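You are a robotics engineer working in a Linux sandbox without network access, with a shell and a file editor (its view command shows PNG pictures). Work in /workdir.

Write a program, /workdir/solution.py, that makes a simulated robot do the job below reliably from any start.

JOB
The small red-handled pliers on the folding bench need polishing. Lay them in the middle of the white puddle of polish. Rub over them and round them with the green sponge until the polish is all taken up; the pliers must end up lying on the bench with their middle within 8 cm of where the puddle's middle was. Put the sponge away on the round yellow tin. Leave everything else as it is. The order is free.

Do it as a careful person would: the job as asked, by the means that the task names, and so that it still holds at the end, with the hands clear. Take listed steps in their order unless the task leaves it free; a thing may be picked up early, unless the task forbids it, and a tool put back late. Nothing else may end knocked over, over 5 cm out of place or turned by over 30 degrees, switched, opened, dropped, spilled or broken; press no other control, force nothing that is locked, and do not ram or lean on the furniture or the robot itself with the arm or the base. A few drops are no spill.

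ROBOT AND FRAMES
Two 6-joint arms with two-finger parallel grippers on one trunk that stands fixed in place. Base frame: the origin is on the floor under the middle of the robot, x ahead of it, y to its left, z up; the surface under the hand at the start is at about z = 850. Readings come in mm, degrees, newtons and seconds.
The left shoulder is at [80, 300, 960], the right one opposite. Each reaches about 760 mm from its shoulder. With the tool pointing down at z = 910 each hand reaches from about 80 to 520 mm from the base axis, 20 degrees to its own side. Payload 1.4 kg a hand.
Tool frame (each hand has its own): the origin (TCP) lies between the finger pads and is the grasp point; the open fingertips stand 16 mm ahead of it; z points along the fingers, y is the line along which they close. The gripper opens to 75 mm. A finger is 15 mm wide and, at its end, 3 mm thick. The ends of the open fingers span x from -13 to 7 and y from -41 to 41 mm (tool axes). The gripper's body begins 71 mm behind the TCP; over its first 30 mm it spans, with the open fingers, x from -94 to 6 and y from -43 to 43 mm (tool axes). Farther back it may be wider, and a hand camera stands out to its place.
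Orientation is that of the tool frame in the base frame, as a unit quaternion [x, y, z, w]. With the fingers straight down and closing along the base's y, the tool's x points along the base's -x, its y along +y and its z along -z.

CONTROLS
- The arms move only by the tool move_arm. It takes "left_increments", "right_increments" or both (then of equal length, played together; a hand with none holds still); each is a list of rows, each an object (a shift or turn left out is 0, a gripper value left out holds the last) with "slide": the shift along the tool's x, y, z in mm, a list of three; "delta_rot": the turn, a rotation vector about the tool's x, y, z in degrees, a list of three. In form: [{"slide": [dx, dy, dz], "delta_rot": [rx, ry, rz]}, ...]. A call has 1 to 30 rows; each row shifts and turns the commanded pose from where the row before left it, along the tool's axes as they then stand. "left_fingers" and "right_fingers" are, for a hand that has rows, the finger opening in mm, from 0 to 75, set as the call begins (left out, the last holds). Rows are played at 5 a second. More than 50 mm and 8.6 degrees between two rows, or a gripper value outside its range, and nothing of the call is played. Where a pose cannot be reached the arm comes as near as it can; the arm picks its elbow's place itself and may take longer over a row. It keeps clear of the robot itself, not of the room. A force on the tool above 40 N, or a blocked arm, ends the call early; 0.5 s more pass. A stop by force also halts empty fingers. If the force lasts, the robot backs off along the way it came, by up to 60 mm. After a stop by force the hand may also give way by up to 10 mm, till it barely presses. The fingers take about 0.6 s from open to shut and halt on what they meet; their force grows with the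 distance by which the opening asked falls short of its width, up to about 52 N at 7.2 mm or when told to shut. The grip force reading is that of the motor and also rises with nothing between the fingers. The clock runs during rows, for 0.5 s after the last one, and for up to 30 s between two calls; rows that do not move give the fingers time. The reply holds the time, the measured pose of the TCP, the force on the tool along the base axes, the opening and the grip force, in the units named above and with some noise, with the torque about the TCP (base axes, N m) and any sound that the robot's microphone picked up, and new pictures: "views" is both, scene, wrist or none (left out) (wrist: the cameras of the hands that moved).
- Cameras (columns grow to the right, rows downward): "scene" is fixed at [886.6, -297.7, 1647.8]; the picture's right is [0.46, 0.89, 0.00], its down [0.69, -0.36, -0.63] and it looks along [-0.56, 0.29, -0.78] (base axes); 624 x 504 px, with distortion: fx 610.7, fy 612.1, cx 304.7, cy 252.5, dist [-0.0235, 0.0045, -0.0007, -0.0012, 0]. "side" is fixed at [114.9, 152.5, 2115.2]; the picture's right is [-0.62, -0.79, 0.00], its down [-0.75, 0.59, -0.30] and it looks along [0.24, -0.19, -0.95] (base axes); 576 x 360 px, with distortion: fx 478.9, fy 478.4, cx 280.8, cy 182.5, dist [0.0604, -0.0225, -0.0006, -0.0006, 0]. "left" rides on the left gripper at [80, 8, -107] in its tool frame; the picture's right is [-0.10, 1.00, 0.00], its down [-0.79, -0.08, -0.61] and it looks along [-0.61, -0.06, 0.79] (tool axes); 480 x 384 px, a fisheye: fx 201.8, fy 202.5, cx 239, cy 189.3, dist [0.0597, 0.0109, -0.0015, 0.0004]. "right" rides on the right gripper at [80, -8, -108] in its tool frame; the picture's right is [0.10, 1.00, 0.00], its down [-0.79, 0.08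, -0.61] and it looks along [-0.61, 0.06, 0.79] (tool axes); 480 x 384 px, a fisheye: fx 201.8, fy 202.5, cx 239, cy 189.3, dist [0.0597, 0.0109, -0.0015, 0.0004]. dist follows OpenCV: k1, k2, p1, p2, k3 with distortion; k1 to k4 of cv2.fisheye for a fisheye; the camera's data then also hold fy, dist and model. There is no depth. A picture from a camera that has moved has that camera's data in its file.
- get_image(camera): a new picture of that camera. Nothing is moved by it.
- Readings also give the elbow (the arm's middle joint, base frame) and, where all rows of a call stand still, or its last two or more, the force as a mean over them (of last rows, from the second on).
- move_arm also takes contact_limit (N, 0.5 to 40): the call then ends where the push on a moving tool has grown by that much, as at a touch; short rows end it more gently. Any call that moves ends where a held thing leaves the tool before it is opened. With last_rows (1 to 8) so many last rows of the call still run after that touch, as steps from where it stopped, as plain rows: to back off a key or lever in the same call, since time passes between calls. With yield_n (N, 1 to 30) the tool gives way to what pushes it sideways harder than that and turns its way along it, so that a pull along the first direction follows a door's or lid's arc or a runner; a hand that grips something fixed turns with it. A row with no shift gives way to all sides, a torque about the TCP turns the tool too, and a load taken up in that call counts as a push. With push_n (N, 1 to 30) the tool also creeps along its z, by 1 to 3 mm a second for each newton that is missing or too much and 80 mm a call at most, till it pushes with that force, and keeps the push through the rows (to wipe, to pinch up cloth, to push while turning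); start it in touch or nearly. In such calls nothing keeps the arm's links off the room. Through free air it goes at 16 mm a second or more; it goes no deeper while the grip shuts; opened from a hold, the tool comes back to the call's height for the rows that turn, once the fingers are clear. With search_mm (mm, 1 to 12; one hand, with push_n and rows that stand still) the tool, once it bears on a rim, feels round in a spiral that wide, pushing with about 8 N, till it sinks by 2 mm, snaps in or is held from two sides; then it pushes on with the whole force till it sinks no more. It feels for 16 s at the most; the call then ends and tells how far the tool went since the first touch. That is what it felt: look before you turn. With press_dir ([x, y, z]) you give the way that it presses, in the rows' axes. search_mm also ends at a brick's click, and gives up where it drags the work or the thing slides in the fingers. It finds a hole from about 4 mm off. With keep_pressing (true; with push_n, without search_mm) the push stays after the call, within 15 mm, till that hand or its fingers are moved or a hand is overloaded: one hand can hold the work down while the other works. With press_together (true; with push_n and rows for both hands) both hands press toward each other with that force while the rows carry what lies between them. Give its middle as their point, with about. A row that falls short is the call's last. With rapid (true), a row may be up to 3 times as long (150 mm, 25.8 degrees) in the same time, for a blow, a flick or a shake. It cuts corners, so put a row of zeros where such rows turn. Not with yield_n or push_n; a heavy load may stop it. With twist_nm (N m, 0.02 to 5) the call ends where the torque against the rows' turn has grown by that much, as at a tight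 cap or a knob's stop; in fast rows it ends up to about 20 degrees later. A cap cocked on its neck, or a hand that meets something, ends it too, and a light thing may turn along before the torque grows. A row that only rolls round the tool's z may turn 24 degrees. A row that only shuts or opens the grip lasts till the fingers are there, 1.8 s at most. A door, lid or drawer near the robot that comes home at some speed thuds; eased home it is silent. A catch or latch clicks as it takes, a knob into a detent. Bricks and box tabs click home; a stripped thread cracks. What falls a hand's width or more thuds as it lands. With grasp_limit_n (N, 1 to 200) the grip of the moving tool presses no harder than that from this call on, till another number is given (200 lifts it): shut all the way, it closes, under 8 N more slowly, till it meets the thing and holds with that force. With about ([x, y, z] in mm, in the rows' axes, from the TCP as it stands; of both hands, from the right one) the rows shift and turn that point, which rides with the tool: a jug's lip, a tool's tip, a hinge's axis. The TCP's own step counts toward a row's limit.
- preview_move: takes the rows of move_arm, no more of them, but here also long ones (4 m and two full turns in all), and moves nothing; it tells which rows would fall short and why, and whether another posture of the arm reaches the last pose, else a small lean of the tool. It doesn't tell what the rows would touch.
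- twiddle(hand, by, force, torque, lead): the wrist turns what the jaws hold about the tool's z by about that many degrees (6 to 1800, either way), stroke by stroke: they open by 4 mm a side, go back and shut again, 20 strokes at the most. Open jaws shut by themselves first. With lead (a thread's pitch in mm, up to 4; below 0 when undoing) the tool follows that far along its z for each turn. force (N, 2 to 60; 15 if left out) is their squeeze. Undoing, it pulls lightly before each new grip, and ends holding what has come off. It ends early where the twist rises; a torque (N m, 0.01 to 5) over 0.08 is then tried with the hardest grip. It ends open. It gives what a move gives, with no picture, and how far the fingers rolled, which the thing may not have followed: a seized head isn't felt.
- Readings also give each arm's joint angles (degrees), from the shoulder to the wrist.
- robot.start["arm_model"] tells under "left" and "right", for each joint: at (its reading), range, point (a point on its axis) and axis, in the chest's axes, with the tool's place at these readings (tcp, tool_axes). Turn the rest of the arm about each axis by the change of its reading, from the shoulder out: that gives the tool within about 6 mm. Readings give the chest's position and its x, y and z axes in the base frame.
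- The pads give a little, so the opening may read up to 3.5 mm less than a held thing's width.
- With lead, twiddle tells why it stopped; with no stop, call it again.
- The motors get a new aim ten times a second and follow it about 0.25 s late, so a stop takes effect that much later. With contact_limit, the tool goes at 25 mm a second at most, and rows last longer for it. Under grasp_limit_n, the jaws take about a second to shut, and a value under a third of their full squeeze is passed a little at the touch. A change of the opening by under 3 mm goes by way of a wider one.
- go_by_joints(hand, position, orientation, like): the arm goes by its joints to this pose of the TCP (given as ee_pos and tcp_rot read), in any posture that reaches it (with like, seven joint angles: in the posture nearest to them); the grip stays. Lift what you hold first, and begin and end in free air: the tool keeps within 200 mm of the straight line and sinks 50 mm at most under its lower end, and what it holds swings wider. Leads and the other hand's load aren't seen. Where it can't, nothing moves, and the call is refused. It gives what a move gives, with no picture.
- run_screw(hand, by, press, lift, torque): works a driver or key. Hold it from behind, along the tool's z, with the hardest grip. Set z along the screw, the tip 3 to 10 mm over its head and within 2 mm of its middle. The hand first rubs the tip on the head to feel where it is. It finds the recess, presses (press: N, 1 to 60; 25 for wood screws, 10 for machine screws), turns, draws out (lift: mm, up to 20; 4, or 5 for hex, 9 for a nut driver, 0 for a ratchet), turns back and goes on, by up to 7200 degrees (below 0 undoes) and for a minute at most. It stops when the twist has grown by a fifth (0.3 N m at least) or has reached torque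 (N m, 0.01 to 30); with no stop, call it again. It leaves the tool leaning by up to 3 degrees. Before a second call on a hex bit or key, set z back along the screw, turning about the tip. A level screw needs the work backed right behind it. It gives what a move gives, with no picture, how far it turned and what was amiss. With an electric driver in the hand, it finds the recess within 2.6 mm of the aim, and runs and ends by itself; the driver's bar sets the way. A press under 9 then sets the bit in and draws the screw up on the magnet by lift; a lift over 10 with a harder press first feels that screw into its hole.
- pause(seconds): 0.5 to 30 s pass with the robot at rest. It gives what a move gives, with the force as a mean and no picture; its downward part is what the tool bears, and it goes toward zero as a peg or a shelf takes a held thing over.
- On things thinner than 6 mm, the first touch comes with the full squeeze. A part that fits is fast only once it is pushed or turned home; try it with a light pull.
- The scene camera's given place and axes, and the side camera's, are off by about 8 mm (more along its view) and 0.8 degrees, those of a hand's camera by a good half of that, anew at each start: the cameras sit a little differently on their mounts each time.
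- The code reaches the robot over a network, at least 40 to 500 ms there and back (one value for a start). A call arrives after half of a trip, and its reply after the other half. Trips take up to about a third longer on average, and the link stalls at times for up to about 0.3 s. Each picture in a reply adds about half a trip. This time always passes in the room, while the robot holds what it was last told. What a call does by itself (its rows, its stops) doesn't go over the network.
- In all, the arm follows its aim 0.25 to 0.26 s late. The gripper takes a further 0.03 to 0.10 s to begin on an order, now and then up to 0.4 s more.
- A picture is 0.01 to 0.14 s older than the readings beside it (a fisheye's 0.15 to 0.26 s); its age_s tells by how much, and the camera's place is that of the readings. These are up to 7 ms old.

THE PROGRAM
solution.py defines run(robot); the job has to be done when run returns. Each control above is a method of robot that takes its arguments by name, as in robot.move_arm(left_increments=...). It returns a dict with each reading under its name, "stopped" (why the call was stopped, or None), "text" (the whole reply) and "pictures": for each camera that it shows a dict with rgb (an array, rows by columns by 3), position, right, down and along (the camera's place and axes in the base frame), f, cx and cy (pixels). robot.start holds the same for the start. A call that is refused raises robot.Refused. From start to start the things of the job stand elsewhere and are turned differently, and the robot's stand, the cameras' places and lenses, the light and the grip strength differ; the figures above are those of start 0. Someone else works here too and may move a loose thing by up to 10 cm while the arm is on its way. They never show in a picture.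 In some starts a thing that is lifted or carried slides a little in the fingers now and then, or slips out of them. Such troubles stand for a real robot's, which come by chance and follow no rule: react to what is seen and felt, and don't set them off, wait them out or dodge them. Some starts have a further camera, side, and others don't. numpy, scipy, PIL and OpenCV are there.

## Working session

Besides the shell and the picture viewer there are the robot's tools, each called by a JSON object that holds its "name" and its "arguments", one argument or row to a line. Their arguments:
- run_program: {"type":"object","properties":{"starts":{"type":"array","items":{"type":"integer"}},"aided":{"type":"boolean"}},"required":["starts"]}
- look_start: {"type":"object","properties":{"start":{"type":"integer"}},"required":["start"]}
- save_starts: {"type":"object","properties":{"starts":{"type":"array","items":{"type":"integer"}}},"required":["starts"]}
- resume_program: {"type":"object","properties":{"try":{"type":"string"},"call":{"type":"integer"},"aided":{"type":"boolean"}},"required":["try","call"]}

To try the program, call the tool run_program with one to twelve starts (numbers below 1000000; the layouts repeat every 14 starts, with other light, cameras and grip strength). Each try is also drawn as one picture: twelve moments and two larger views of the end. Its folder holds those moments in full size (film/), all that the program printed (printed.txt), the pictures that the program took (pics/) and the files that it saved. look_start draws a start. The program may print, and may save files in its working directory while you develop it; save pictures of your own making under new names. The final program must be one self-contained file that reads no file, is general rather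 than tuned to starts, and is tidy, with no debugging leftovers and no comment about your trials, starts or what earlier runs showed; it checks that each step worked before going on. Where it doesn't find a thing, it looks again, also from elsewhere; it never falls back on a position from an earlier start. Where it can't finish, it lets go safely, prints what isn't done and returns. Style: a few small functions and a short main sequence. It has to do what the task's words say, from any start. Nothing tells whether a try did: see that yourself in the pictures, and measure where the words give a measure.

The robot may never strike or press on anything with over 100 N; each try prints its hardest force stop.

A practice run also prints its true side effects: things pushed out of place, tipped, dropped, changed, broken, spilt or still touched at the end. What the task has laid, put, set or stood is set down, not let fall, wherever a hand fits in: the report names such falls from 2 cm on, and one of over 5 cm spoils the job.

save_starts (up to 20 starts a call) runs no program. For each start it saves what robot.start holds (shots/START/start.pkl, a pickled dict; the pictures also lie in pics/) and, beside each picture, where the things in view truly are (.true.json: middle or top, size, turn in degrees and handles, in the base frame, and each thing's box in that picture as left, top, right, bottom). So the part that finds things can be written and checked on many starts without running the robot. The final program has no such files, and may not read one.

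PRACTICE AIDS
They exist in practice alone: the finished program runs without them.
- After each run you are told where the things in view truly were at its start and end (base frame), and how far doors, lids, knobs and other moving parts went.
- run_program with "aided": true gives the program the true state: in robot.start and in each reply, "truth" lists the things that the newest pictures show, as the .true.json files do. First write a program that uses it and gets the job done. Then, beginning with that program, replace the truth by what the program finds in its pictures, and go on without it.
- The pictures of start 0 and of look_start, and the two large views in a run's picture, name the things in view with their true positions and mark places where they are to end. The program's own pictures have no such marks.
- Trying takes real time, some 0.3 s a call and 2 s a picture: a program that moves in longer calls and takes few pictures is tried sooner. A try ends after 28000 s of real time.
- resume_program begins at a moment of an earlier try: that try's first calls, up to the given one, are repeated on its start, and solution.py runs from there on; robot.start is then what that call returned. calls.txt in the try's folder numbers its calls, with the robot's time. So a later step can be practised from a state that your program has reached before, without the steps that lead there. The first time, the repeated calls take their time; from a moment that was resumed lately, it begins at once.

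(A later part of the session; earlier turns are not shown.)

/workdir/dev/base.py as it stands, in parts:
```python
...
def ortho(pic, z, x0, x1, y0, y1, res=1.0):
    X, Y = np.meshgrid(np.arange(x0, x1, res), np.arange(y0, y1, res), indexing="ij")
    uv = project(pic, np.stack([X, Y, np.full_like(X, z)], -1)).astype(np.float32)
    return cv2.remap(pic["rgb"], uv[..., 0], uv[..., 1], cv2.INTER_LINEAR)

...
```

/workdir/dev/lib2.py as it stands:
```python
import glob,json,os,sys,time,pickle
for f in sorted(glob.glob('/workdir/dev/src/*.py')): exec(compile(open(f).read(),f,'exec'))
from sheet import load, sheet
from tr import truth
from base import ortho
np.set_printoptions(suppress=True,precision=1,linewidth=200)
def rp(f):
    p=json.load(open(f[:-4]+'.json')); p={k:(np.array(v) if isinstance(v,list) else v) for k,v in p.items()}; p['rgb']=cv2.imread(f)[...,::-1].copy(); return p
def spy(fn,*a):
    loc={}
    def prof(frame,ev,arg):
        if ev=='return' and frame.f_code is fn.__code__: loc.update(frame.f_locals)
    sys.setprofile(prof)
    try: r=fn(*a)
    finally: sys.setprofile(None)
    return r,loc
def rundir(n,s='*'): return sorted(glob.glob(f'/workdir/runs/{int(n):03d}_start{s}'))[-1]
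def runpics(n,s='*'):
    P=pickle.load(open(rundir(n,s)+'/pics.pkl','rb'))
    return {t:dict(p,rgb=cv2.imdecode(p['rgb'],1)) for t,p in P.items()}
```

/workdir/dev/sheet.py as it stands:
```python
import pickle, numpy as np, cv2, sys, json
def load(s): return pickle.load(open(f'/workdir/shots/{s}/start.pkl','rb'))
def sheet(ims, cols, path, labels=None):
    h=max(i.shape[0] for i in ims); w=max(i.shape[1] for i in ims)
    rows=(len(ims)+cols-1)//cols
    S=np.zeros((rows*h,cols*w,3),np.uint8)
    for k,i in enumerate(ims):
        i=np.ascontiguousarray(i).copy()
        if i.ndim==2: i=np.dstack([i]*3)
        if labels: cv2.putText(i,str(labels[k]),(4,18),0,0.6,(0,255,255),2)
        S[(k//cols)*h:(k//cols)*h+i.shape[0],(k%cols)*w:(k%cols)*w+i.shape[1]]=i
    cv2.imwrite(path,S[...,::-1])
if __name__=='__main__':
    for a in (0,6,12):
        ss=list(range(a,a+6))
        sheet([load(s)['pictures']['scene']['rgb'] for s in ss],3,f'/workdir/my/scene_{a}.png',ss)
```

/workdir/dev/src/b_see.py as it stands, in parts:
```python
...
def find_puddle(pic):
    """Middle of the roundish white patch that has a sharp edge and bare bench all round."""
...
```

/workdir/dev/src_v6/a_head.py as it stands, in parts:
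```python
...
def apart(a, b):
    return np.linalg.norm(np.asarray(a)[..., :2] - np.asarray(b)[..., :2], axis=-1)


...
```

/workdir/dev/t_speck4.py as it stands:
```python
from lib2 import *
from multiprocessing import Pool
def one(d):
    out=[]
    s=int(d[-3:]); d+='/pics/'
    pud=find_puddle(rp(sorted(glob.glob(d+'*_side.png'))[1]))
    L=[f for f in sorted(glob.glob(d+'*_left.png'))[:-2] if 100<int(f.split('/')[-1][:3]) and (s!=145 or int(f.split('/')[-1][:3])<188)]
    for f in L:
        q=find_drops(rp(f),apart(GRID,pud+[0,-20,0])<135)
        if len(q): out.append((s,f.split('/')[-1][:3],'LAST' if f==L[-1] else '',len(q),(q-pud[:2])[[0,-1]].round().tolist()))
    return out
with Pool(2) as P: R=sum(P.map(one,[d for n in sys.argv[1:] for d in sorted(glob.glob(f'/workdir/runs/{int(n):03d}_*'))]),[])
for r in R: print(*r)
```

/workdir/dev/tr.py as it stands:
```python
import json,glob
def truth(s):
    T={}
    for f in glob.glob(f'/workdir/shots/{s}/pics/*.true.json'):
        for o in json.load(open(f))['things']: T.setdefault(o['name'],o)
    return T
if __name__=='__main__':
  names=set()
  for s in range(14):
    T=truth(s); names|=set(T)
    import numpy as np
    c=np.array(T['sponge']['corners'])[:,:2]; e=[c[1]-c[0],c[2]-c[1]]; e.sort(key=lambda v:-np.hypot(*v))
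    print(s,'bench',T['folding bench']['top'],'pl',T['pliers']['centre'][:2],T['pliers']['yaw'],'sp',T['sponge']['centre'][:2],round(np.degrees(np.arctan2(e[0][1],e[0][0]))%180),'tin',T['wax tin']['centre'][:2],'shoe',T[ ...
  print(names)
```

```bash
cd /workdir; sed -n 420,720p solution.py
```

```text
        angles = self.angles(np.array(pose[:3]), self.tool_for(pose))
        return min((angles - self.limits[0]).min(), (self.limits[1] - angles).min())

    def outward(self, point):
        return bearing(np.array(point[:2]) - self.base[:2])

    def within_reach(self, pose):
        """The pose, drawn in toward the shoulder as far as it takes to reach it."""
        back = np.r_[heading(self.outward(pose)), 0, 0, 0]
        return next((p for p in pose - np.outer(np.r_[0:30:1, 30:210:3], back) if self.ease(p) >= 0), pose)

    def reaches(self, pose):
        """Whether the open fingers get round a long thing at a pose; they may fall short along it."""
        near = self.within_reach(pose)
        return self.ease(near) >= 0 and apart(near, pose) < 25 and abs((near - pose)[:3] @ heading(pose[3] + 90)) < 7


class Hand(Arm):
    """One arm with its gripper and camera. aim is the pose commanded, tcp the place reached."""

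    def __init__(self, robot, side):
        super().__init__(robot.start, side)
        self.robot, self.side, self.other = robot, side, None
        self.error = self.proven = np.zeros(3)  # how much farther along the hand is than it reads; at its last grip
        self.read(robot.start)
        self.set_aim(self.tcp, self.tool)
        self.holds = self.grip = None
        self.brightest = robot.start["pictures"][side]["rgb"].max(-1)
        self.camera_offset = np.zeros(3)

    def read(self, reply):
        self.tcp = self.error + reply[self.side + "_ee_pos"]
        self.tool = Rot.from_quat(reply[self.side + "_tcp_rot"]).as_matrix()
        self.width = reply[self.side + "_gripper_width"]
        self.squeeze = reply[self.side + "_grip_force"]

    def correct(self, by):
        """Take the hand to be so much farther along than was thought."""
        self.error, self.base, self.tcp = self.error + by, self.base + by, self.tcp + by
        self.aim = self.aim + [*by, 0, 0, 0]

    def level(self, tilt):
        """Take the hand to be tilted so that something level looks tilted by so much."""
        commanded = self.tool_for(self.aim)
        self.trim = self.trim @ self.tool.T @ tilt @ self.tool
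        self.set_aim(self.aim[:3], commanded)

    def set_aim(self, tcp, tool):
        yaw, lean, pitch = Rot.from_matrix(tool @ self.trim.T).as_euler("ZXY", degrees=True)
        self.aim = np.r_[tcp, yaw, wrap(180 - pitch), lean]

    def rows_to(self, pose, speed):
        """Rows for a straight way to a pose. They are short where the elbow is nearly straight, or it would sway."""
        start, end = (np.r_[p[:3], self.outward(p) + wrap(p[3] - self.outward(p)), p[4:]] for p in (self.aim, pose))
        way = np.array([start, *map(self.within_reach, np.linspace(start, end, 30)[1:])])
        bend = np.log([max(self.bend(p), 10) for p in way])
        shifts, turns = np.linalg.norm(np.diff(way, axis=0).reshape(-1, 2, 3), axis=2).T
        count = np.r_[0, np.max([shifts * 5 / speed, turns / 6, abs(np.diff(bend)) / 0.08], axis=0).cumsum()]
        rows = []
        for row in np.linspace(0, count[-1], int(count[-1]) + 2)[1:]:
            place, tool = self.aim[:3], self.tool_for(self.aim)
            self.aim = np.array([np.interp(row, count, values) for values in way.T])
            turn = Rot.from_matrix(tool.T @ self.tool_for(self.aim)).as_rotvec(degrees=True)
            rows.append({"slide": ((self.aim[:3] - place) @ tool).tolist(), "delta_rot": turn.tolist()})
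        return rows

    def play(self, rows, **options):
        """Play rows, and tell why if they end early: both hands then aim at where they are."""
        for i in range(0, len(rows), 30):
            reply = self.robot.move_arm(**{self.side + "_increments": rows[i:i + 30]}, **options)
            self.read(reply)
            if reply["stopped"] or "short by" in reply["text"]:
                for hand in (self, self.other):
                    hand.read(reply)
                    hand.set_aim(hand.tcp, hand.tool)
                return reply["stopped"] or ("too near the other" if "other arm" in reply["text"] else "out of reach")
        return None

    def move(self, *poses, speed=150):
        """Go through the poses; fail if the way is blocked or the held thing is lost."""
        for _ in range(20):
            stopped = self.play([row for pose in poses for row in self.rows_to(pose, speed)] + [STILL])
            if self.holds and not self.feels():
                lost, self.holds = self.holds, None
                raise Failed(f"the {lost} slipped out of the {self.side} hand")
            if not stopped:
                return
            if stopped == "out of reach" and self.limits[0, 3] < 28 and min(map(self.bend, poses)) < 35:
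                self.limits[0, 3] += 5
            elif "left the tool" not in stopped:
                break
        raise Failed(f"the {self.side} hand was {stopped}")

    def settle(self, pose, within=2.0, speed=150):
        """Go to a pose and make up for what the soft joints fall short of it."""
        pose = self.within_reach(pose)
        self.move(pose, speed=speed)
        for _ in range(3):
            if np.linalg.norm(self.aim[:3] - self.tcp) > (50 if self.holds else 35):
                raise Failed(f"the {self.side} hand is held back")
            if np.linalg.norm((pose[:3] - self.tcp) * [1, 1, 0.5]) > within:
                self.shift(0.8 * (pose[:3] - self.tcp))

    def shift(self, by, speed=50):
        self.move(self.aim + [*by, 0, 0, 0], speed=speed)

    def rise(self, z, *then):
        """Go straight up to at least a height, and on through further poses."""
        up = [np.r_[self.tcp[:2], z, self.aim[3:]]] if self.aim[2] < z else []
        self.move(*up, *then, speed=150 if then else 80)

    def touch_down(self, point, press):
        """Come down where the TCP should stop, till something holds it up and it trails its aim by press more."""
        if self.tcp[2] > point[2] + 16:
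            self.shift(point + 12 * UP - self.tcp)
        trail = np.clip(self.tcp[2] - self.aim[2], 3, 12)
        for again in range(6):
            missing = trail + press - (self.tcp[2] - self.aim[2])
            if again and missing < 0.4 * press:
                return
            self.shift(at(point - self.tcp, min(point[2] - self.tcp[2], 0) - max(missing, 5)))

    def fingers(self, width):
        for _ in range(3):
            if not self.play([STILL] * 4, grasp_limit_n=40, **{self.side + "_fingers": width}):
                break

    def hold(self, thing, grip, middle):
        self.holds, self.grip, self.proven = thing, grip._replace(above=self.tcp[2] - middle[2]), self.error

    def feels(self):
        return self.width > 8 and self.squeeze > 5

    def look(self):
        """A picture from the hand's camera, whose place is corrected by where it shows the fingertips."""
        reply = self.robot.move_arm(**{self.side + "_increments": [STILL]}, views="wrist")
        self.read(reply)
        pic = reply["pictures"][self.side]
        pic = dict(pic, position=pic["position"] + self.error - self.tcp)

        def tips_at(offset):
            return project(pic, (FINGERTIPS - offset) @ self.tool.T)

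        if self.width > 73.5:
            self.brightest = np.maximum(self.brightest, pic["rgb"].max(-1))
            tips = find_fingertips(self.brightest, tips_at(0))
            fit = least_squares(lambda offset: (tips_at(offset) - tips).ravel(), np.zeros(3))
            if abs(fit.fun).max() < 1.5 and np.linalg.norm(fit.x) < 20:
                self.camera_offset = fit.x
        droop = self.tool @ self.trim.T @ self.tool.T
        position = self.tcp + droop @ (pic["position"] + self.tool @ self.camera_offset)
        return dict(pic, position=position, **{axis: droop @ pic[axis] for axis in ("right", "down", "along")})


# ---------------------------------------------------------------- the job

FIXED = "scene", "side"  # of these cameras, the one that looks down more steeply is trusted first
TRAVEL = BENCH + 115  # an empty hand passes over everything near at this height
CARRY = 50  # the sponge passes over the pliers and the tin with its underside this high
BESIDE = SPONGE_SIZE[1] / 2 + 20  # its middle comes down this far from the side of the pliers
STEADYING = Grip(66, 7, 0, 45), Grip(-50, 7, 180, 45)  # at the ends of the handles, or at the head


def strokes(along, lanes):
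    """A path that goes once to and fro about a place along the way, in each lane across it."""
    return [(along + end, lane) for lane in lanes for end in (30, -30)]


class Job:
    """The holder is the hand on the side of the pliers, the rubber the one on the side of the sponge."""

    def __init__(self, robot):
        self.robot = robot
        self.rubber, self.holder = Hand(robot, "left"), Hand(robot, "right")
        self.rubber.other, self.holder.other = self.holder, self.rubber
        steepness = {name: -pic["along"][2] for name, pic in robot.start["pictures"].items() if name in FIXED}
        self.cameras = {name: np.zeros(3) for name in sorted(steepness, key=steepness.get, reverse=True)}
        self.sponge_untouched, self.polish_covered, self.troubled = True, True, False
        self.rounds = iter(range(14))  # of wiping, over all attempts

    # ------------------------------------------------------------ looking

    def picture(self, camera):
        pic = self.robot.get_image(camera=camera)["pictures"][camera]
        return dict(pic, position=pic["position"] + self.cameras[camera])

    def park(self, hand):
        pose = np.r_[at(hand.base, TRAVEL + 20) + [220, 0, 0], 0, 10, 0]
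        if not np.allclose(hand.aim, pose):
            hand.rise(TRAVEL, pose)

    def hover(self, hand, pose, within):
        """Bring an empty hand to a pose, passing over the things on the way."""
        if apart(hand.aim, pose) > 70 or abs(wrap(hand.aim[3] - pose[3])) > 30:
            hand.rise(TRAVEL, raised(pose, max(0, TRAVEL - pose[2])))
        hand.settle(pose, within, speed=100)

    def locate(self, find, name):
        """Find a thing with the fixed cameras or else, from above the bench, with a free hand's."""
        for camera in self.cameras:
            if (found := find(self.picture(camera))) is not None:
                return found
        for hand in (h for h in (self.holder, self.rubber) if not h.holds):
            inward = -np.sign(hand.base[1])
            for turn, out in ((20, 400), (40, 470), (0, 470), (20, 520)):
                place = at(hand.base, TRAVEL + 20) + out * heading(inward * turn)
                hand.rise(TRAVEL, np.r_[place, inward * turn, 25, 0])
                if (found := find(hand.look())) is not None:
                    break
            self.park(hand)
            if found is not None:
                return found
        raise Failed(f"the {name} cannot be seen")

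    def look_closely(self, hand, pose, within, find, name):
        """Find a thing with a hand's camera from a pose or else, for a wider view, steeply from higher up."""
        for viewpoint in (pose, np.r_[pose[:2], TRAVEL, pose[3], 15, 0]):
            self.hover(hand, viewpoint, within)
            if (found := find(hand.look())) is not None:
                return found
        raise Failed(f"the {hand.side} hand does not find the {name}")

    def agree(self, hand, seen, middle, find, name):
        """Set a hand's readings right by where it sees a located thing, unless that has been moved since."""
        if np.linalg.norm(seen - middle) > 26:
            self.park(hand)
            if apart(self.locate(find, name)[0], middle) > 12:
                raise Failed(f"someone has moved the {name}")
        hand.correct(middle - seen)

    def survey(self):
        """Make the fixed cameras agree, find the things and share out the hands."""
        self.park(self.holder)
        self.park(self.rubber)
        pics = [self.picture(camera) for camera in self.cameras]
        for find, camera in product((find_puddle, find_tin), list(self.cameras)[1:]):
            first, second = map(find, pics)
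            if first is not None and second is not None and apart(first, second) < 80:
                self.cameras[camera] += first - second
                break
        self.puddle, self.tin = self.locate(find_puddle, "puddle"), self.locate(find_tin, "tin")
        pliers, sponge = self.locate(find_pliers, "pliers")[0], self.locate(find_sponge, "sponge")[0]
        if (pliers[1] - sponge[1]) * self.holder.base[1] < 0:
            self.holder, self.rubber = self.rubber, self.holder
        self.room = find_room(pics, (sponge, self.puddle))
        self.choose_way()

    def choose_way(self):
        """The way for the pliers to lie and the sponge to go, so that each hand reaches well past the puddle."""
        def axes(way):
            return np.array([heading(way), heading(way + 90 * np.sign(self.rubber.base[1]))])

        def ease(way):
            return min(self.holder.ease(Grip(25, 15, 0, 40).pose(self.puddle + 40 * axes(way)[1], way)),
                       self.rubber.ease(Grip(6, 24, 0, 45).pose(self.puddle - 55 * axes(way)[1], way)))

        self.way = max(np.linspace(self.rubber.outward(self.puddle), self.holder.outward(self.puddle), 20), key=ease)
        self.axes = axes(self.way)
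        self.slant = self.rubber.outward(self.puddle) - self.way
        self.crosswise = self.way + self.slant + 80 * np.sign(self.rubber.base[1])

    def places(self, points):
        """Points of the bench as places by the puddle: along the way, and across it toward the rubber's side."""
        return (points[..., :2] - self.puddle[:2]) @ self.axes[:, :2].T

    def flanks(self, pliers):
        """The place of the pliers' middle, and the lanes for the sponge on their far and near sides."""
        across = self.places(np.vstack(pliers_parts(*pliers)))[:, 1]
        return self.places(pliers[0]), across.min() - BESIDE, across.max() + BESIDE

    # ------------------------------------------------------------ the pliers

    def plan_pliers(self, middle, yaw, spread, goal, line):
        """The hand, the grip and the yaw with which the pliers are best taken and laid along a line at a goal."""
        def cost(plan):
            hand, grip, way = plan
            ease = min(hand.ease(grip.pose(middle, yaw)), hand.ease(grip.pose(at(goal, middle[2] + 20), way)))
            return (hand is self.rubber and ease < 0,
                    25 * (hand is self.rubber) + 2 * abs(grip.lean) + 0.3 * abs(grip.pitch - 20) - 0.3 * grip.back
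                    - min(ease, 25) - 10 * min(ease, 0))

        backs = np.clip(35 - 2 * spread, -15, (25, 10))  # spread handles are taken nearer the hinge
        grips = [Grip(back, 7, *angles) for back in backs
                 for angles in product((0, 180), (0, 10, 20, 30, 40, 45), (0, 4, -4, 8, -8))]
        hands = [hand for hand in (self.holder, self.rubber) if not hand.holds]
        return min(product(hands, grips, (line, line + 180)), key=cost)

    def take_pliers(self, hand, grip, middle, yaw, spread, heights=(70, 42, 42, 42)):
        """Look at the pliers from the heights till the hand is in line, and grip them. False if they are too far."""
        if not hand.reaches(grip.pose(middle, yaw)):
            return False
        for height in heights:
            find = partial(find_pliers, expected=(middle, yaw, spread))
            found = self.look_closely(hand, raised(grip.pose(middle, yaw), height), 8, find, "pliers")
            if abs(wrap(found[1] - yaw)) > 30:
                raise Failed("the pliers do not lie as they were seen")
            self.agree(hand, found[0], middle, find_pliers, "pliers")
            yaw = found[1]
            if height == heights[-1] and apart(found[0], middle) < 12:
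                break
        if not hand.reaches(pose := grip.pose(middle, yaw)):
```

```bash
cd /workdir; sed -n 720,1000p solution.py
```

```text
        if not hand.reaches(pose := grip.pose(middle, yaw)):
            return False
        self.hover(hand, raised(pose, 27), 3)
        hand.touch_down(pose[:3], press=10)
        hand.fingers(0)
        if not (8 if grip.aside else 14 if grip.back < -30 else 25) < hand.width < 62:
            raise Failed("the fingers did not close on the pliers as they should")
        hand.hold("pliers", grip, middle)
        return True

    def let_go(self, hand):
        hand.holds = None
        hand.fingers(75)
        hand.rise(hand.tcp[2] + 65)

    def draw_pliers_near(self, middle, yaw, spread):
        """Pinch pliers that lie beyond a square grip by one handle or the hinge, and draw them toward the holder."""
        hand, handle = self.holder, max(34, 21 + spread)
        grips = (Grip(back, 7, end + skew, 45, 0, aside) for skew, end in product((0, 25, -25, 36, -36), (0, 180))
                 for back, aside in ((-42, 0), (65, handle), (65, -handle)))
        grip = max(grips, key=lambda grip: min(hand.ease(grip.pose(middle, yaw)), 20))
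        if not self.take_pliers(hand, grip, middle, yaw, spread, heights=[100]):
            raise Failed("the pliers lie out of reach")
        hand.shift(-60 * heading(hand.outward(middle)))
        self.let_go(hand)
        self.park(hand)

    def lay_pliers(self, line, across=0, within=15, askew=20):
        """Lay the pliers along a line, so far across from the puddle's middle, if need be; tell how they lie."""
        goal = self.puddle + across * self.axes[1]
        for again in range(4):
            middle, yaw, spread = self.locate(find_pliers, "pliers")
            if apart(middle, goal) < within + 3 * again and max(abs(wrap(yaw - line, 180)), 4 * spread) <= askew:
                return middle, yaw, spread
            hand, grip, way = self.plan_pliers(middle, yaw, spread, goal, line)
            if not self.take_pliers(hand, grip, middle, yaw, spread):
                self.retire(hand)
                self.draw_pliers_near(middle, yaw, spread)
                continue
            pose = hand.within_reach(hand.grip.pose(at(goal, middle[2]), way))
            hand.rise(pose[2] + 45)
            hand.settle(raised(pose, 36), 15, speed=120)
            hand.touch_down(pose[:3], press=7)
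            self.let_go(hand)
            self.park(hand)
        raise Failed("the pliers do not stay in the puddle")

    def lay_in_puddle(self):
        self.lay_pliers(self.crosswise)

    def centre_pliers(self):
        self.lay_pliers(self.way, within=52, askew=90)

    # ------------------------------------------------------------ the sponge

    def find_sponge(self, pic):
        """The sponge, on the bench or on the tin."""
        found = find_sponge(pic, TIN_HEIGHT)
        return found if found is not None and apart(found[0], self.tin) < TIN_RADIUS + 5 else find_sponge(pic)

    def plan_sponge(self, middle, yaw):
        """A grip, and which way round, with which the sponge stays flat at the puddle and on the tin."""
        hand, beyond = self.rubber, self.puddle - 55 * self.axes[1]

        def cost(plan):
            grip, way = plan
            poses = (raised(grip.pose(middle, way), 30), grip.pose(at(beyond, middle[2]), self.way),
                     grip.pose(at(self.tin, middle[2] + TIN_HEIGHT), hand.outward(self.tin)))
            eases = np.array([hand.ease(pose) for pose in poses])
            camera_room = sample(self.room, poses[0][:3] - 135 * heading(way))[0]
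            return (0.4 * grip.pitch + 0.3 * grip.back - 0.3 * min(camera_room, 40)
                    - np.minimum(eases, (12, 28, 25)).sum() - 10 * min(eases[0] - 3, 0))

        grips = [Grip(back, 8, 0, pitch) for back, pitch in product((6, 14, 20), (35, 40, 45, 49))]
        return min(product(grips, (yaw, yaw + 180)), key=cost)

    def take_sponge(self):
        """Take the sponge, unless it is held. At first it lies flat, and so shows how the hand droops."""
        hand = self.rubber
        if hand.holds:
            return
        middle, yaw, _ = self.locate(self.find_sponge, "sponge")
        grip, yaw = self.plan_sponge(middle, yaw)
        for height in (75, 35, 33, 33, 33):
            viewpoint = raised(grip.pose(middle, yaw), height)
            found = self.look_closely(hand, viewpoint, height / 10, self.find_sponge, "sponge")
            if self.sponge_untouched:
                hand.level(found[2])
            else:
                middle = at(middle, max(found[0][2], middle[2] - 4))
            self.agree(hand, found[0], middle, self.find_sponge, "sponge")
            yaw += wrap(found[1] - yaw, 180)
            if height < 50 and apart(grip.pose(middle, yaw), hand.tcp) < 5 and abs(wrap(yaw - hand.aim[3])) < 3:
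                break
        pose = grip.pose(middle, yaw)
        self.hover(hand, raised(pose, 27), 3)
        for height in (20, 10, 0):
            hand.shift(pose[:3] + height * UP - hand.tcp)
        hand.fingers(28)
        if not hand.feels():
            raise Failed("the fingers did not close on the sponge")
        hand.hold("sponge", grip, middle)
        self.sponge_untouched = False
        self.draw_sponge_back()

    def sponge_over(self, place, height, turn=0.0):
        """The rubber's pose with the sponge's underside at a height over a place by the puddle."""
        middle = self.puddle + place @ self.axes + (height + SPONGE_SIZE[2] / 2) * UP
        return self.rubber.grip.pose(middle, self.way + turn)

    def draw_sponge_back(self, aside=240):
        """Hold the sponge low over the bench, out of the way of the cameras and of the other hand."""
        place = self.places(self.puddle + [-70, aside * np.sign(self.rubber.base[1]), 0])
        pose = self.sponge_over(place, CARRY, self.slant)
        self.rubber.rise(pose[2], pose)

    def rub(self, path, height=0.0, press=13, turn=0.0):
        """Press the sponge down at the first place of a path, draw it along the path and lift it."""
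        hand = self.rubber
        poses = np.array([self.sponge_over(place, height, turn) for place in path])
        hand.move(self.sponge_over(path[0], CARRY, turn))
        hand.touch_down(hand.within_reach(poses[0])[:3], press)
        poses[:, 2] = hand.aim[2]
        hand.move(*poses[1:], self.sponge_over(path[-1], CARRY, turn), speed=60)

    def rub_over(self):
        """The holder steadies one end of the pliers while the sponge rubs the other, then turns them along the way."""
        hand = self.holder
        self.take_sponge()
        middle, yaw, spread = self.lay_pliers(self.crosswise, within=30)
        grip = STEADYING[int(abs(wrap(yaw - self.crosswise)) > 90)]
        if not self.take_pliers(hand, grip, middle, yaw, spread):
            raise Failed("the pliers cannot be steadied where they lie")
        stroke = self.places(grip.pose(middle, yaw)[:3] + np.outer((112, 178), heading(yaw + grip.turn)))
        for _ in range(5):
            self.rub(stroke, PLIERS_HEIGHT, press=6, turn=self.slant)
        self.draw_sponge_back()
        hand.move(hand.grip.pose(at(self.puddle, middle[2]), self.way + grip.turn), speed=40)
        self.let_go(hand)
        self.park(hand)

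    def rub_round(self):
        """Rub along the far side of the pliers, in circles on their middle, and close along their near side."""
        self.take_sponge()
        middle, far, _ = self.flanks(self.lay_pliers(self.way, within=30, askew=25))
        self.rub([(0, far), *strokes(-5, [far + 12] * 2), (0, far)])
        self.rub([middle, *(middle + 16 * heading(a)[:2] for a in range(0, 720, 60)), middle], PLIERS_HEIGHT, press=6)
        self.draw_sponge_back()
        middle, _, near = self.flanks(self.locate(find_pliers, "pliers"))
        abreast = np.clip(middle[0], -30, 30)
        self.rub([(abreast, max(near, 45)), (abreast, -15), *strokes(-5, (-7, 3, 15, 3))])

    def polish_left(self, spot):
        """Look closely at a spot and from afar at all round it: the places where polish shows, and the pliers."""
        self.rubber.move(self.sponge_over(spot + (45, 0), CARRY))
        close = self.rubber.look()
        self.draw_sponge_back()
        pliers = self.locate(find_pliers, "pliers")
        area = (abs(self.places(GRID) - (0, -20)) < (100, 90)).all(-1)
        metal = np.any([apart(GRID, point) < 28 for point in pliers_parts(*pliers)[1]], axis=0)
        patches = [find_polish(pic, area, metal) for pic in (close, *map(self.picture, self.cameras))]
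        return self.places(np.vstack([*patches, find_drops(close, area & ~metal)])), pliers

    def wipe_up(self):
        """Rub beside the pliers till no polish has shown twice running. They are lifted off what they cover."""
        self.take_sponge()
        spot, clean = np.array([0, -20]), 0
        for _ in self.rounds:
            left, pliers = self.polish_left(spot)
            middle, far, near = self.flanks(pliers)
            clean = 0 if len(left) or self.polish_covered else clean + 1
            if clean == 2:
                return
            if len(left):
                spot = left[apart(left, left[abs(left[:, 1] - middle[1]).argmax()]) < 50].mean(0)
            elif self.polish_covered:
                spot = middle + (0, 12)
            if far + 25 < spot[1] < near - 25:
                self.polish_covered = True
                across = np.clip(spot[1] - np.copysign(76, spot[1]), -50, 50)
                middle, far, near = self.flanks(self.lay_pliers(self.way, across))
                self.polish_covered = False
            lanes = spot[1] + np.array([0, 12, -12, 0])
            lanes = np.maximum(lanes, near - 10) if spot[1] > middle[1] else np.minimum(lanes, far + 10)
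            self.rub([(spot[0], lanes[0]), *strokes(spot[0], lanes)])
        print("Not done: polish still shows on the bench.")

    def follow_tin(self, within=150):
        """Note where a fixed camera shows the tin now. The second one counts only beyond what the two may differ."""
        for camera, doubt in zip(self.cameras, (0, 18)):
            if (tin := find_tin(self.picture(camera))) is not None and doubt <= apart(tin, self.tin) < within:
                self.tin = tin
                return

    def approach_tin(self):
        """Bring the sponge beside the tin, and tell where the rubber sees the lid or else where other cameras do."""
        hand = self.rubber
        for _ in range(3):
            pose = hand.grip.pose(at(self.tin, BENCH + CARRY + SPONGE_SIZE[2] / 2), hand.outward(self.tin))
            hand.move(pose - np.r_[90 * heading(pose[3] + 90 * np.sign(hand.base[1])), 0, 0, 0])
            if (seen := find_tin_closely(hand.look())) is not None:
                if apart(seen, self.tin) < 28:
                    self.follow_tin(within=40)
                    return seen
                self.tin = seen
            self.draw_sponge_back()
            self.follow_tin()
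        return self.locate(find_tin, "tin") if seen is None else seen

    def put_sponge_away(self):
        hand = self.rubber
        self.take_sponge()
        tin = self.approach_tin() - 6 * heading(hand.outward(self.tin))  # coming down, the soft arm glides outward
        pose = hand.within_reach(hand.grip.pose(tin + SPONGE_SIZE[2] / 2 * UP, hand.outward(tin)))
        hand.settle(raised(pose, 24), 5)
        hand.touch_down(pose[:3], press=4)
        self.let_go(hand)
        self.check_sponge(find_sponge(hand.look(), TIN_HEIGHT))

    def check_sponge(self, closely):
        """The sponge has to lie level, and over the middle of the tin wherever that is now."""
        self.park(self.rubber)
        self.follow_tin()
        tipped = closely is not None and closely[2][2, 2] < np.cos(np.radians(15))
        if tipped or apart(self.locate(self.find_sponge, "sponge")[0], self.tin) > 26:
            raise Failed("the sponge does not lie on the middle of the tin")

    # ------------------------------------------------------------ trouble

    def retire(self, hand):
        """Set down what the hand holds where it is, let go, park, and forget corrections that led to no grip."""
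        if hand.holds:
            rest = BENCH + hand.grip.above + (SPONGE_SIZE[2] if hand.holds == "sponge" else PLIERS_HEIGHT) / 2
            if hand.tcp[2] > rest + 3:
                hand.touch_down(at(hand.tcp, rest), press=6)
        if hand.width < 73:
            self.let_go(hand)
        self.park(hand)
        hand.correct(hand.proven - hand.error)

    def stand_back(self):
        """Clear the place of work: the sponge stays in the hand, anything else is let go."""
        for hand in (self.rubber, self.holder):
            if hand.holds == "sponge":
                self.draw_sponge_back(aside=270)
            else:
                self.retire(hand)

    def attempt(self, step, *arguments, tries=10):
        """Carry out a step. When it goes wrong, clear the place and begin anew, at times with the other camera."""
        for again in range(tries):
            if again in (3, 5, 8):
                self.cameras = dict(reversed(self.cameras.items()))
            try:
                if self.troubled:
                    self.stand_back()
                step(*arguments)
                self.troubled = False
                return True
            except (Failed, self.robot.Refused) as trouble:
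                self.troubled = True
                print(f"Trouble: {trouble}.")
        return False


def run(robot):
    job = Job(robot)
    if not job.attempt(job.survey, tries=2):
        print("Not done: nothing was moved, since the things were not found.")
        return
    for step, what in ((job.lay_in_puddle, "laying the pliers in the puddle"),
                       (job.rub_over, "rubbing over the pliers"),
                       (job.rub_round, "rubbing round the pliers"),
                       (job.wipe_up, "taking up all the polish"),
                       (job.put_sponge_away, "putting the sponge on the tin"),
                       (job.centre_pliers, "leaving the pliers where the puddle was")):
        if not job.attempt(step):
            print(f"Not done: {what}.")
    for hand in (job.rubber, job.holder):
        job.attempt(job.retire, hand)
```

```bash
cd /workdir/dev; cat ends2.py; python3 ends2.py 047; time python3 t_speck4.py 047 2>&1 | tail -40; cat /workdir/runs/047_start1*/printed.txt | sort | uniq -c
```

```text
from lib2 import *
from t_pud import true_pud
ims=[];lab=[]
for d in [d for n in sys.argv[1:] for d in sorted(glob.glob(f'/workdir/runs/{int(n):03d}_start*'))]:
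    s=int(d.split('start')[1])
    for c in ('side','scene'):
        F=sorted(glob.glob(d+f'/pics/*_{c}.png'))
        if not F: ims+=[np.zeros((9,9,3),np.uint8)]*2; lab+=['','']; continue
        p0,p1=rp(F[1]),rp(F[-1]); q=find_puddle(p0); x,y=true_pud(s) if q is None else q[:2]
        for p in (p0,p1): ims.append(ortho(p,850,x-100,x+100,y-130,y+100,1.25))
        lab+=[f'{s} {c}','end']
sheet(ims,8,'/workdir/my/a.png',lab)
167 155  5 [[-3.0, -70.0], [1.0, -68.0]]
      5 Trouble: the pliers slipped out of the right hand.
      3 Trouble: the right hand does not find the pliers.
real	0m4.609s
user	0m7.405s
sys	0m0.921s
```

View /workdir/my/a.png

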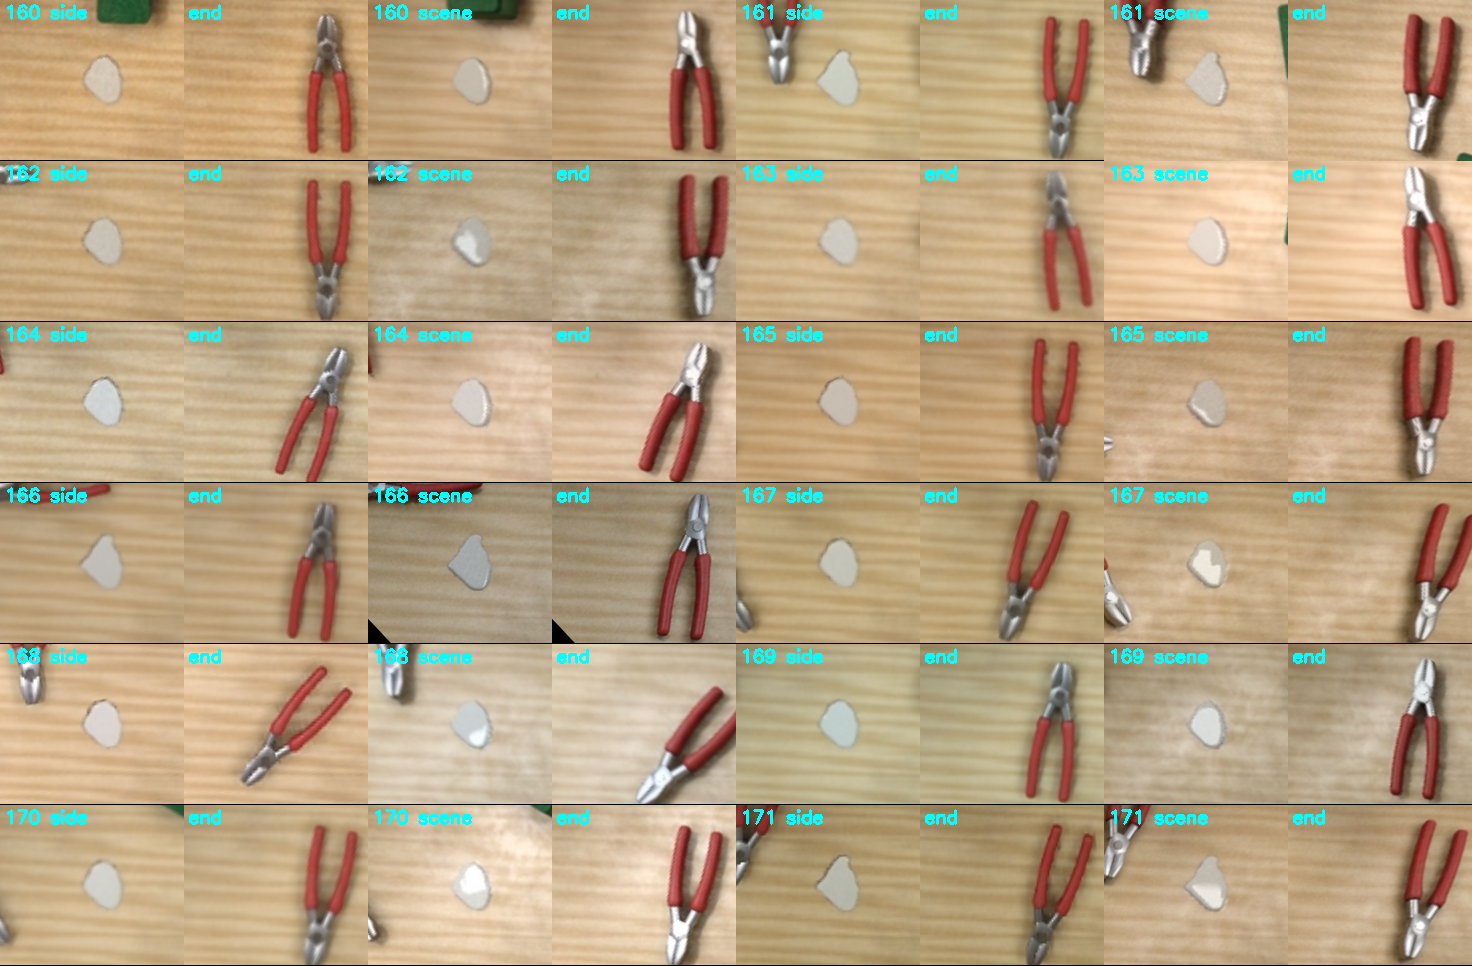

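```bash
cd /workdir/dev; cat t_speck4.py; sed -n 1,60p lib2.py; tail -32 /workdir/runs/047_start160/calls.txt | cut -c1-150; ls /workdir/runs/047_start160/pics/*.png | tail -22
```

```text
from lib2 import *
from multiprocessing import Pool
def one(d):
    out=[]
    s=int(d[-3:]); d+='/pics/'
    pud=find_puddle(rp(sorted(glob.glob(d+'*_side.png'))[1]))
    L=[f for f in sorted(glob.glob(d+'*_left.png'))[:-2] if 100<int(f.split('/')[-1][:3]) and (s!=145 or int(f.split('/')[-1][:3])<188)]
    for f in L:
        q=find_drops(rp(f),apart(GRID,pud+[0,-20,0])<135)
        if len(q): out.append((s,f.split('/')[-1][:3],'LAST' if f==L[-1] else '',len(q),(q-pud[:2])[[0,-1]].round().tolist()))
    return out
with Pool(2) as P: R=sum(P.map(one,[d for n in sys.argv[1:] for d in sorted(glob.glob(f'/workdir/runs/{int(n):03d}_*'))]),[])
for r in R: print(*r)
import glob,json,os,sys,time,pickle
for f in sorted(glob.glob('/workdir/dev/src/*.py')): exec(compile(open(f).read(),f,'exec'))
from sheet import load, sheet
from tr import truth
from base import ortho
np.set_printoptions(suppress=True,precision=1,linewidth=200)
def rp(f):
    p=json.load(open(f[:-4]+'.json')); p={k:(np.array(v) if isinstance(v,list) else v) for k,v in p.items()}; p['rgb']=cv2.imread(f)[...,::-1].copy(); return p
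def spy(fn,*a):
    loc={}
    def prof(frame,ev,arg):
        if ev=='return' and frame.f_code is fn.__code__: loc.update(frame.f_locals)
    sys.setprofile(prof)
    try: r=fn(*a)
    finally: sys.setprofile(None)
    return r,loc
def rundir(n,s='*'): return sorted(glob.glob(f'/workdir/runs/{int(n):03d}_start{s}'))[-1]
def runpics(n,s='*'):
    P=pickle.load(open(rundir(n,s)+'/pics.pkl','rb'))
    return {t:dict(p,rgb=cv2.imdecode(p['rgb'],1)) for t,p in P.items()}
133 254.8 s move_arm
134 258.4 s move_arm
135 259.2 s move_arm
136 264.9 s move_arm
137 265.0 s get_image
138 265.4 s get_image
139 265.6 s get_image
140 269.7 s move_arm
141 271.3 s move_arm
142 272.8 s move_arm
143 279.4 s move_arm
144 285.2 s move_arm
145 288.9 s move_arm
146 289.7 s move_arm
147 295.4 s move_arm
148 295.5 s get_image
149 295.9 s get_image
150 296.1 s get_image
151 298.2 s move_arm
152 299.0 s move_arm
153 299.2 s get_image
154 301.4 s move_arm
155 302.4 s move_arm
156 303.8 s move_arm
157 305.6 s move_arm
158 307.5 s move_arm
159 308.3 s move_arm
160 311.4 s move_arm
161 311.5 s get_image
162 312.2 s get_image
163 312.9 s get_image
164 313.3 s get_image
/workdir/runs/047_start160/pics/133_side.png
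/workdir/runs/047_start160/pics/134_side.png
/workdir/runs/047_start160/pics/135_scene.png
/workdir/runs/047_start160/pics/136_side.png
/workdir/runs/047_start160/pics/139_right.png
/workdir/runs/047_start160/pics/141_right.png
/workdir/runs/047_start160/pics/158_side.png
/workdir/runs/047_start160/pics/166_left.png
/workdir/runs/047_start160/pics/169_side.png
/workdir/runs/047_start160/pics/170_side.png
/workdir/runs/047_start160/pics/171_scene.png
/workdir/runs/047_start160/pics/179_left.png
/workdir/runs/047_start160/pics/181_side.png
/workdir/runs/047_start160/pics/182_side.png
/workdir/runs/047_start160/pics/183_scene.png
/workdir/runs/047_start160/pics/185_left.png
/workdir/runs/047_start160/pics/186_side.png
/workdir/runs/047_start160/pics/192_left.png
/workdir/runs/047_start160/pics/194_side.png
/workdir/runs/047_start160/pics/195_scene.png
/workdir/runs/047_start160/pics/196_side.png
/workdir/runs/047_start160/pics/197_side.png
```

View /workdir/runs/047_start169/film.png

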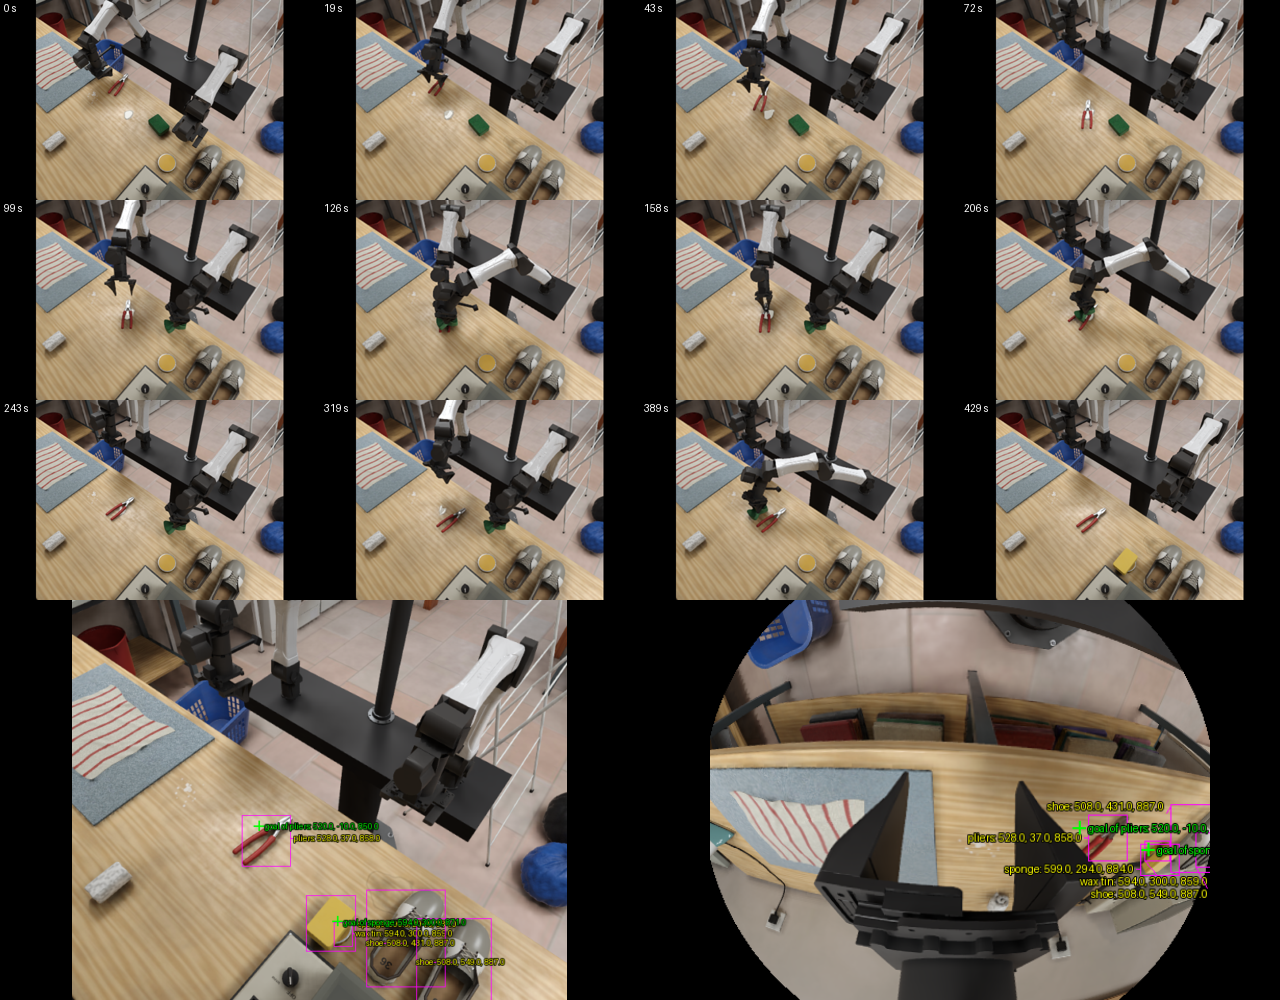

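```bash
cd /workdir/dev; cat > t_w.py <<'E'
from lib2 import *
d=rundir(47,169)
ims=[];lab=[]
for c in ('scene','side'):
    F=sorted(glob.glob(d+f'/pics/*_{c}.png'))
    for f in (F[1],F[-1]):
        ims.append(ortho(rp(f),850,340,720,-480,200,1.0)); lab.append(f.split('/')[-1])
sheet(ims,2,'/workdir/my/a.png',lab)
ims=[];lab=[]
for d in sorted(glob.glob('/workdir/runs/047_start*')):
    pud=find_puddle(rp(sorted(glob.glob(d+'/pics/*_side.png'))[1]))
    L=sorted(glob.glob(d+'/pics/*_left.png'))
    L=[f for f in L if apart(rp(f)['position'],pud)<190 and rp(f)['position'][1]<pud[1]+110]
    f=L[-1]
    ims.append(rp(f)['rgb'][:300,40:440]); lab.append(d[-3:]+' '+f.split('/')[-1])
sheet(ims,4,'/workdir/my/b.png',lab)
E
python3 t_w.py
```

```text
(no output)
```

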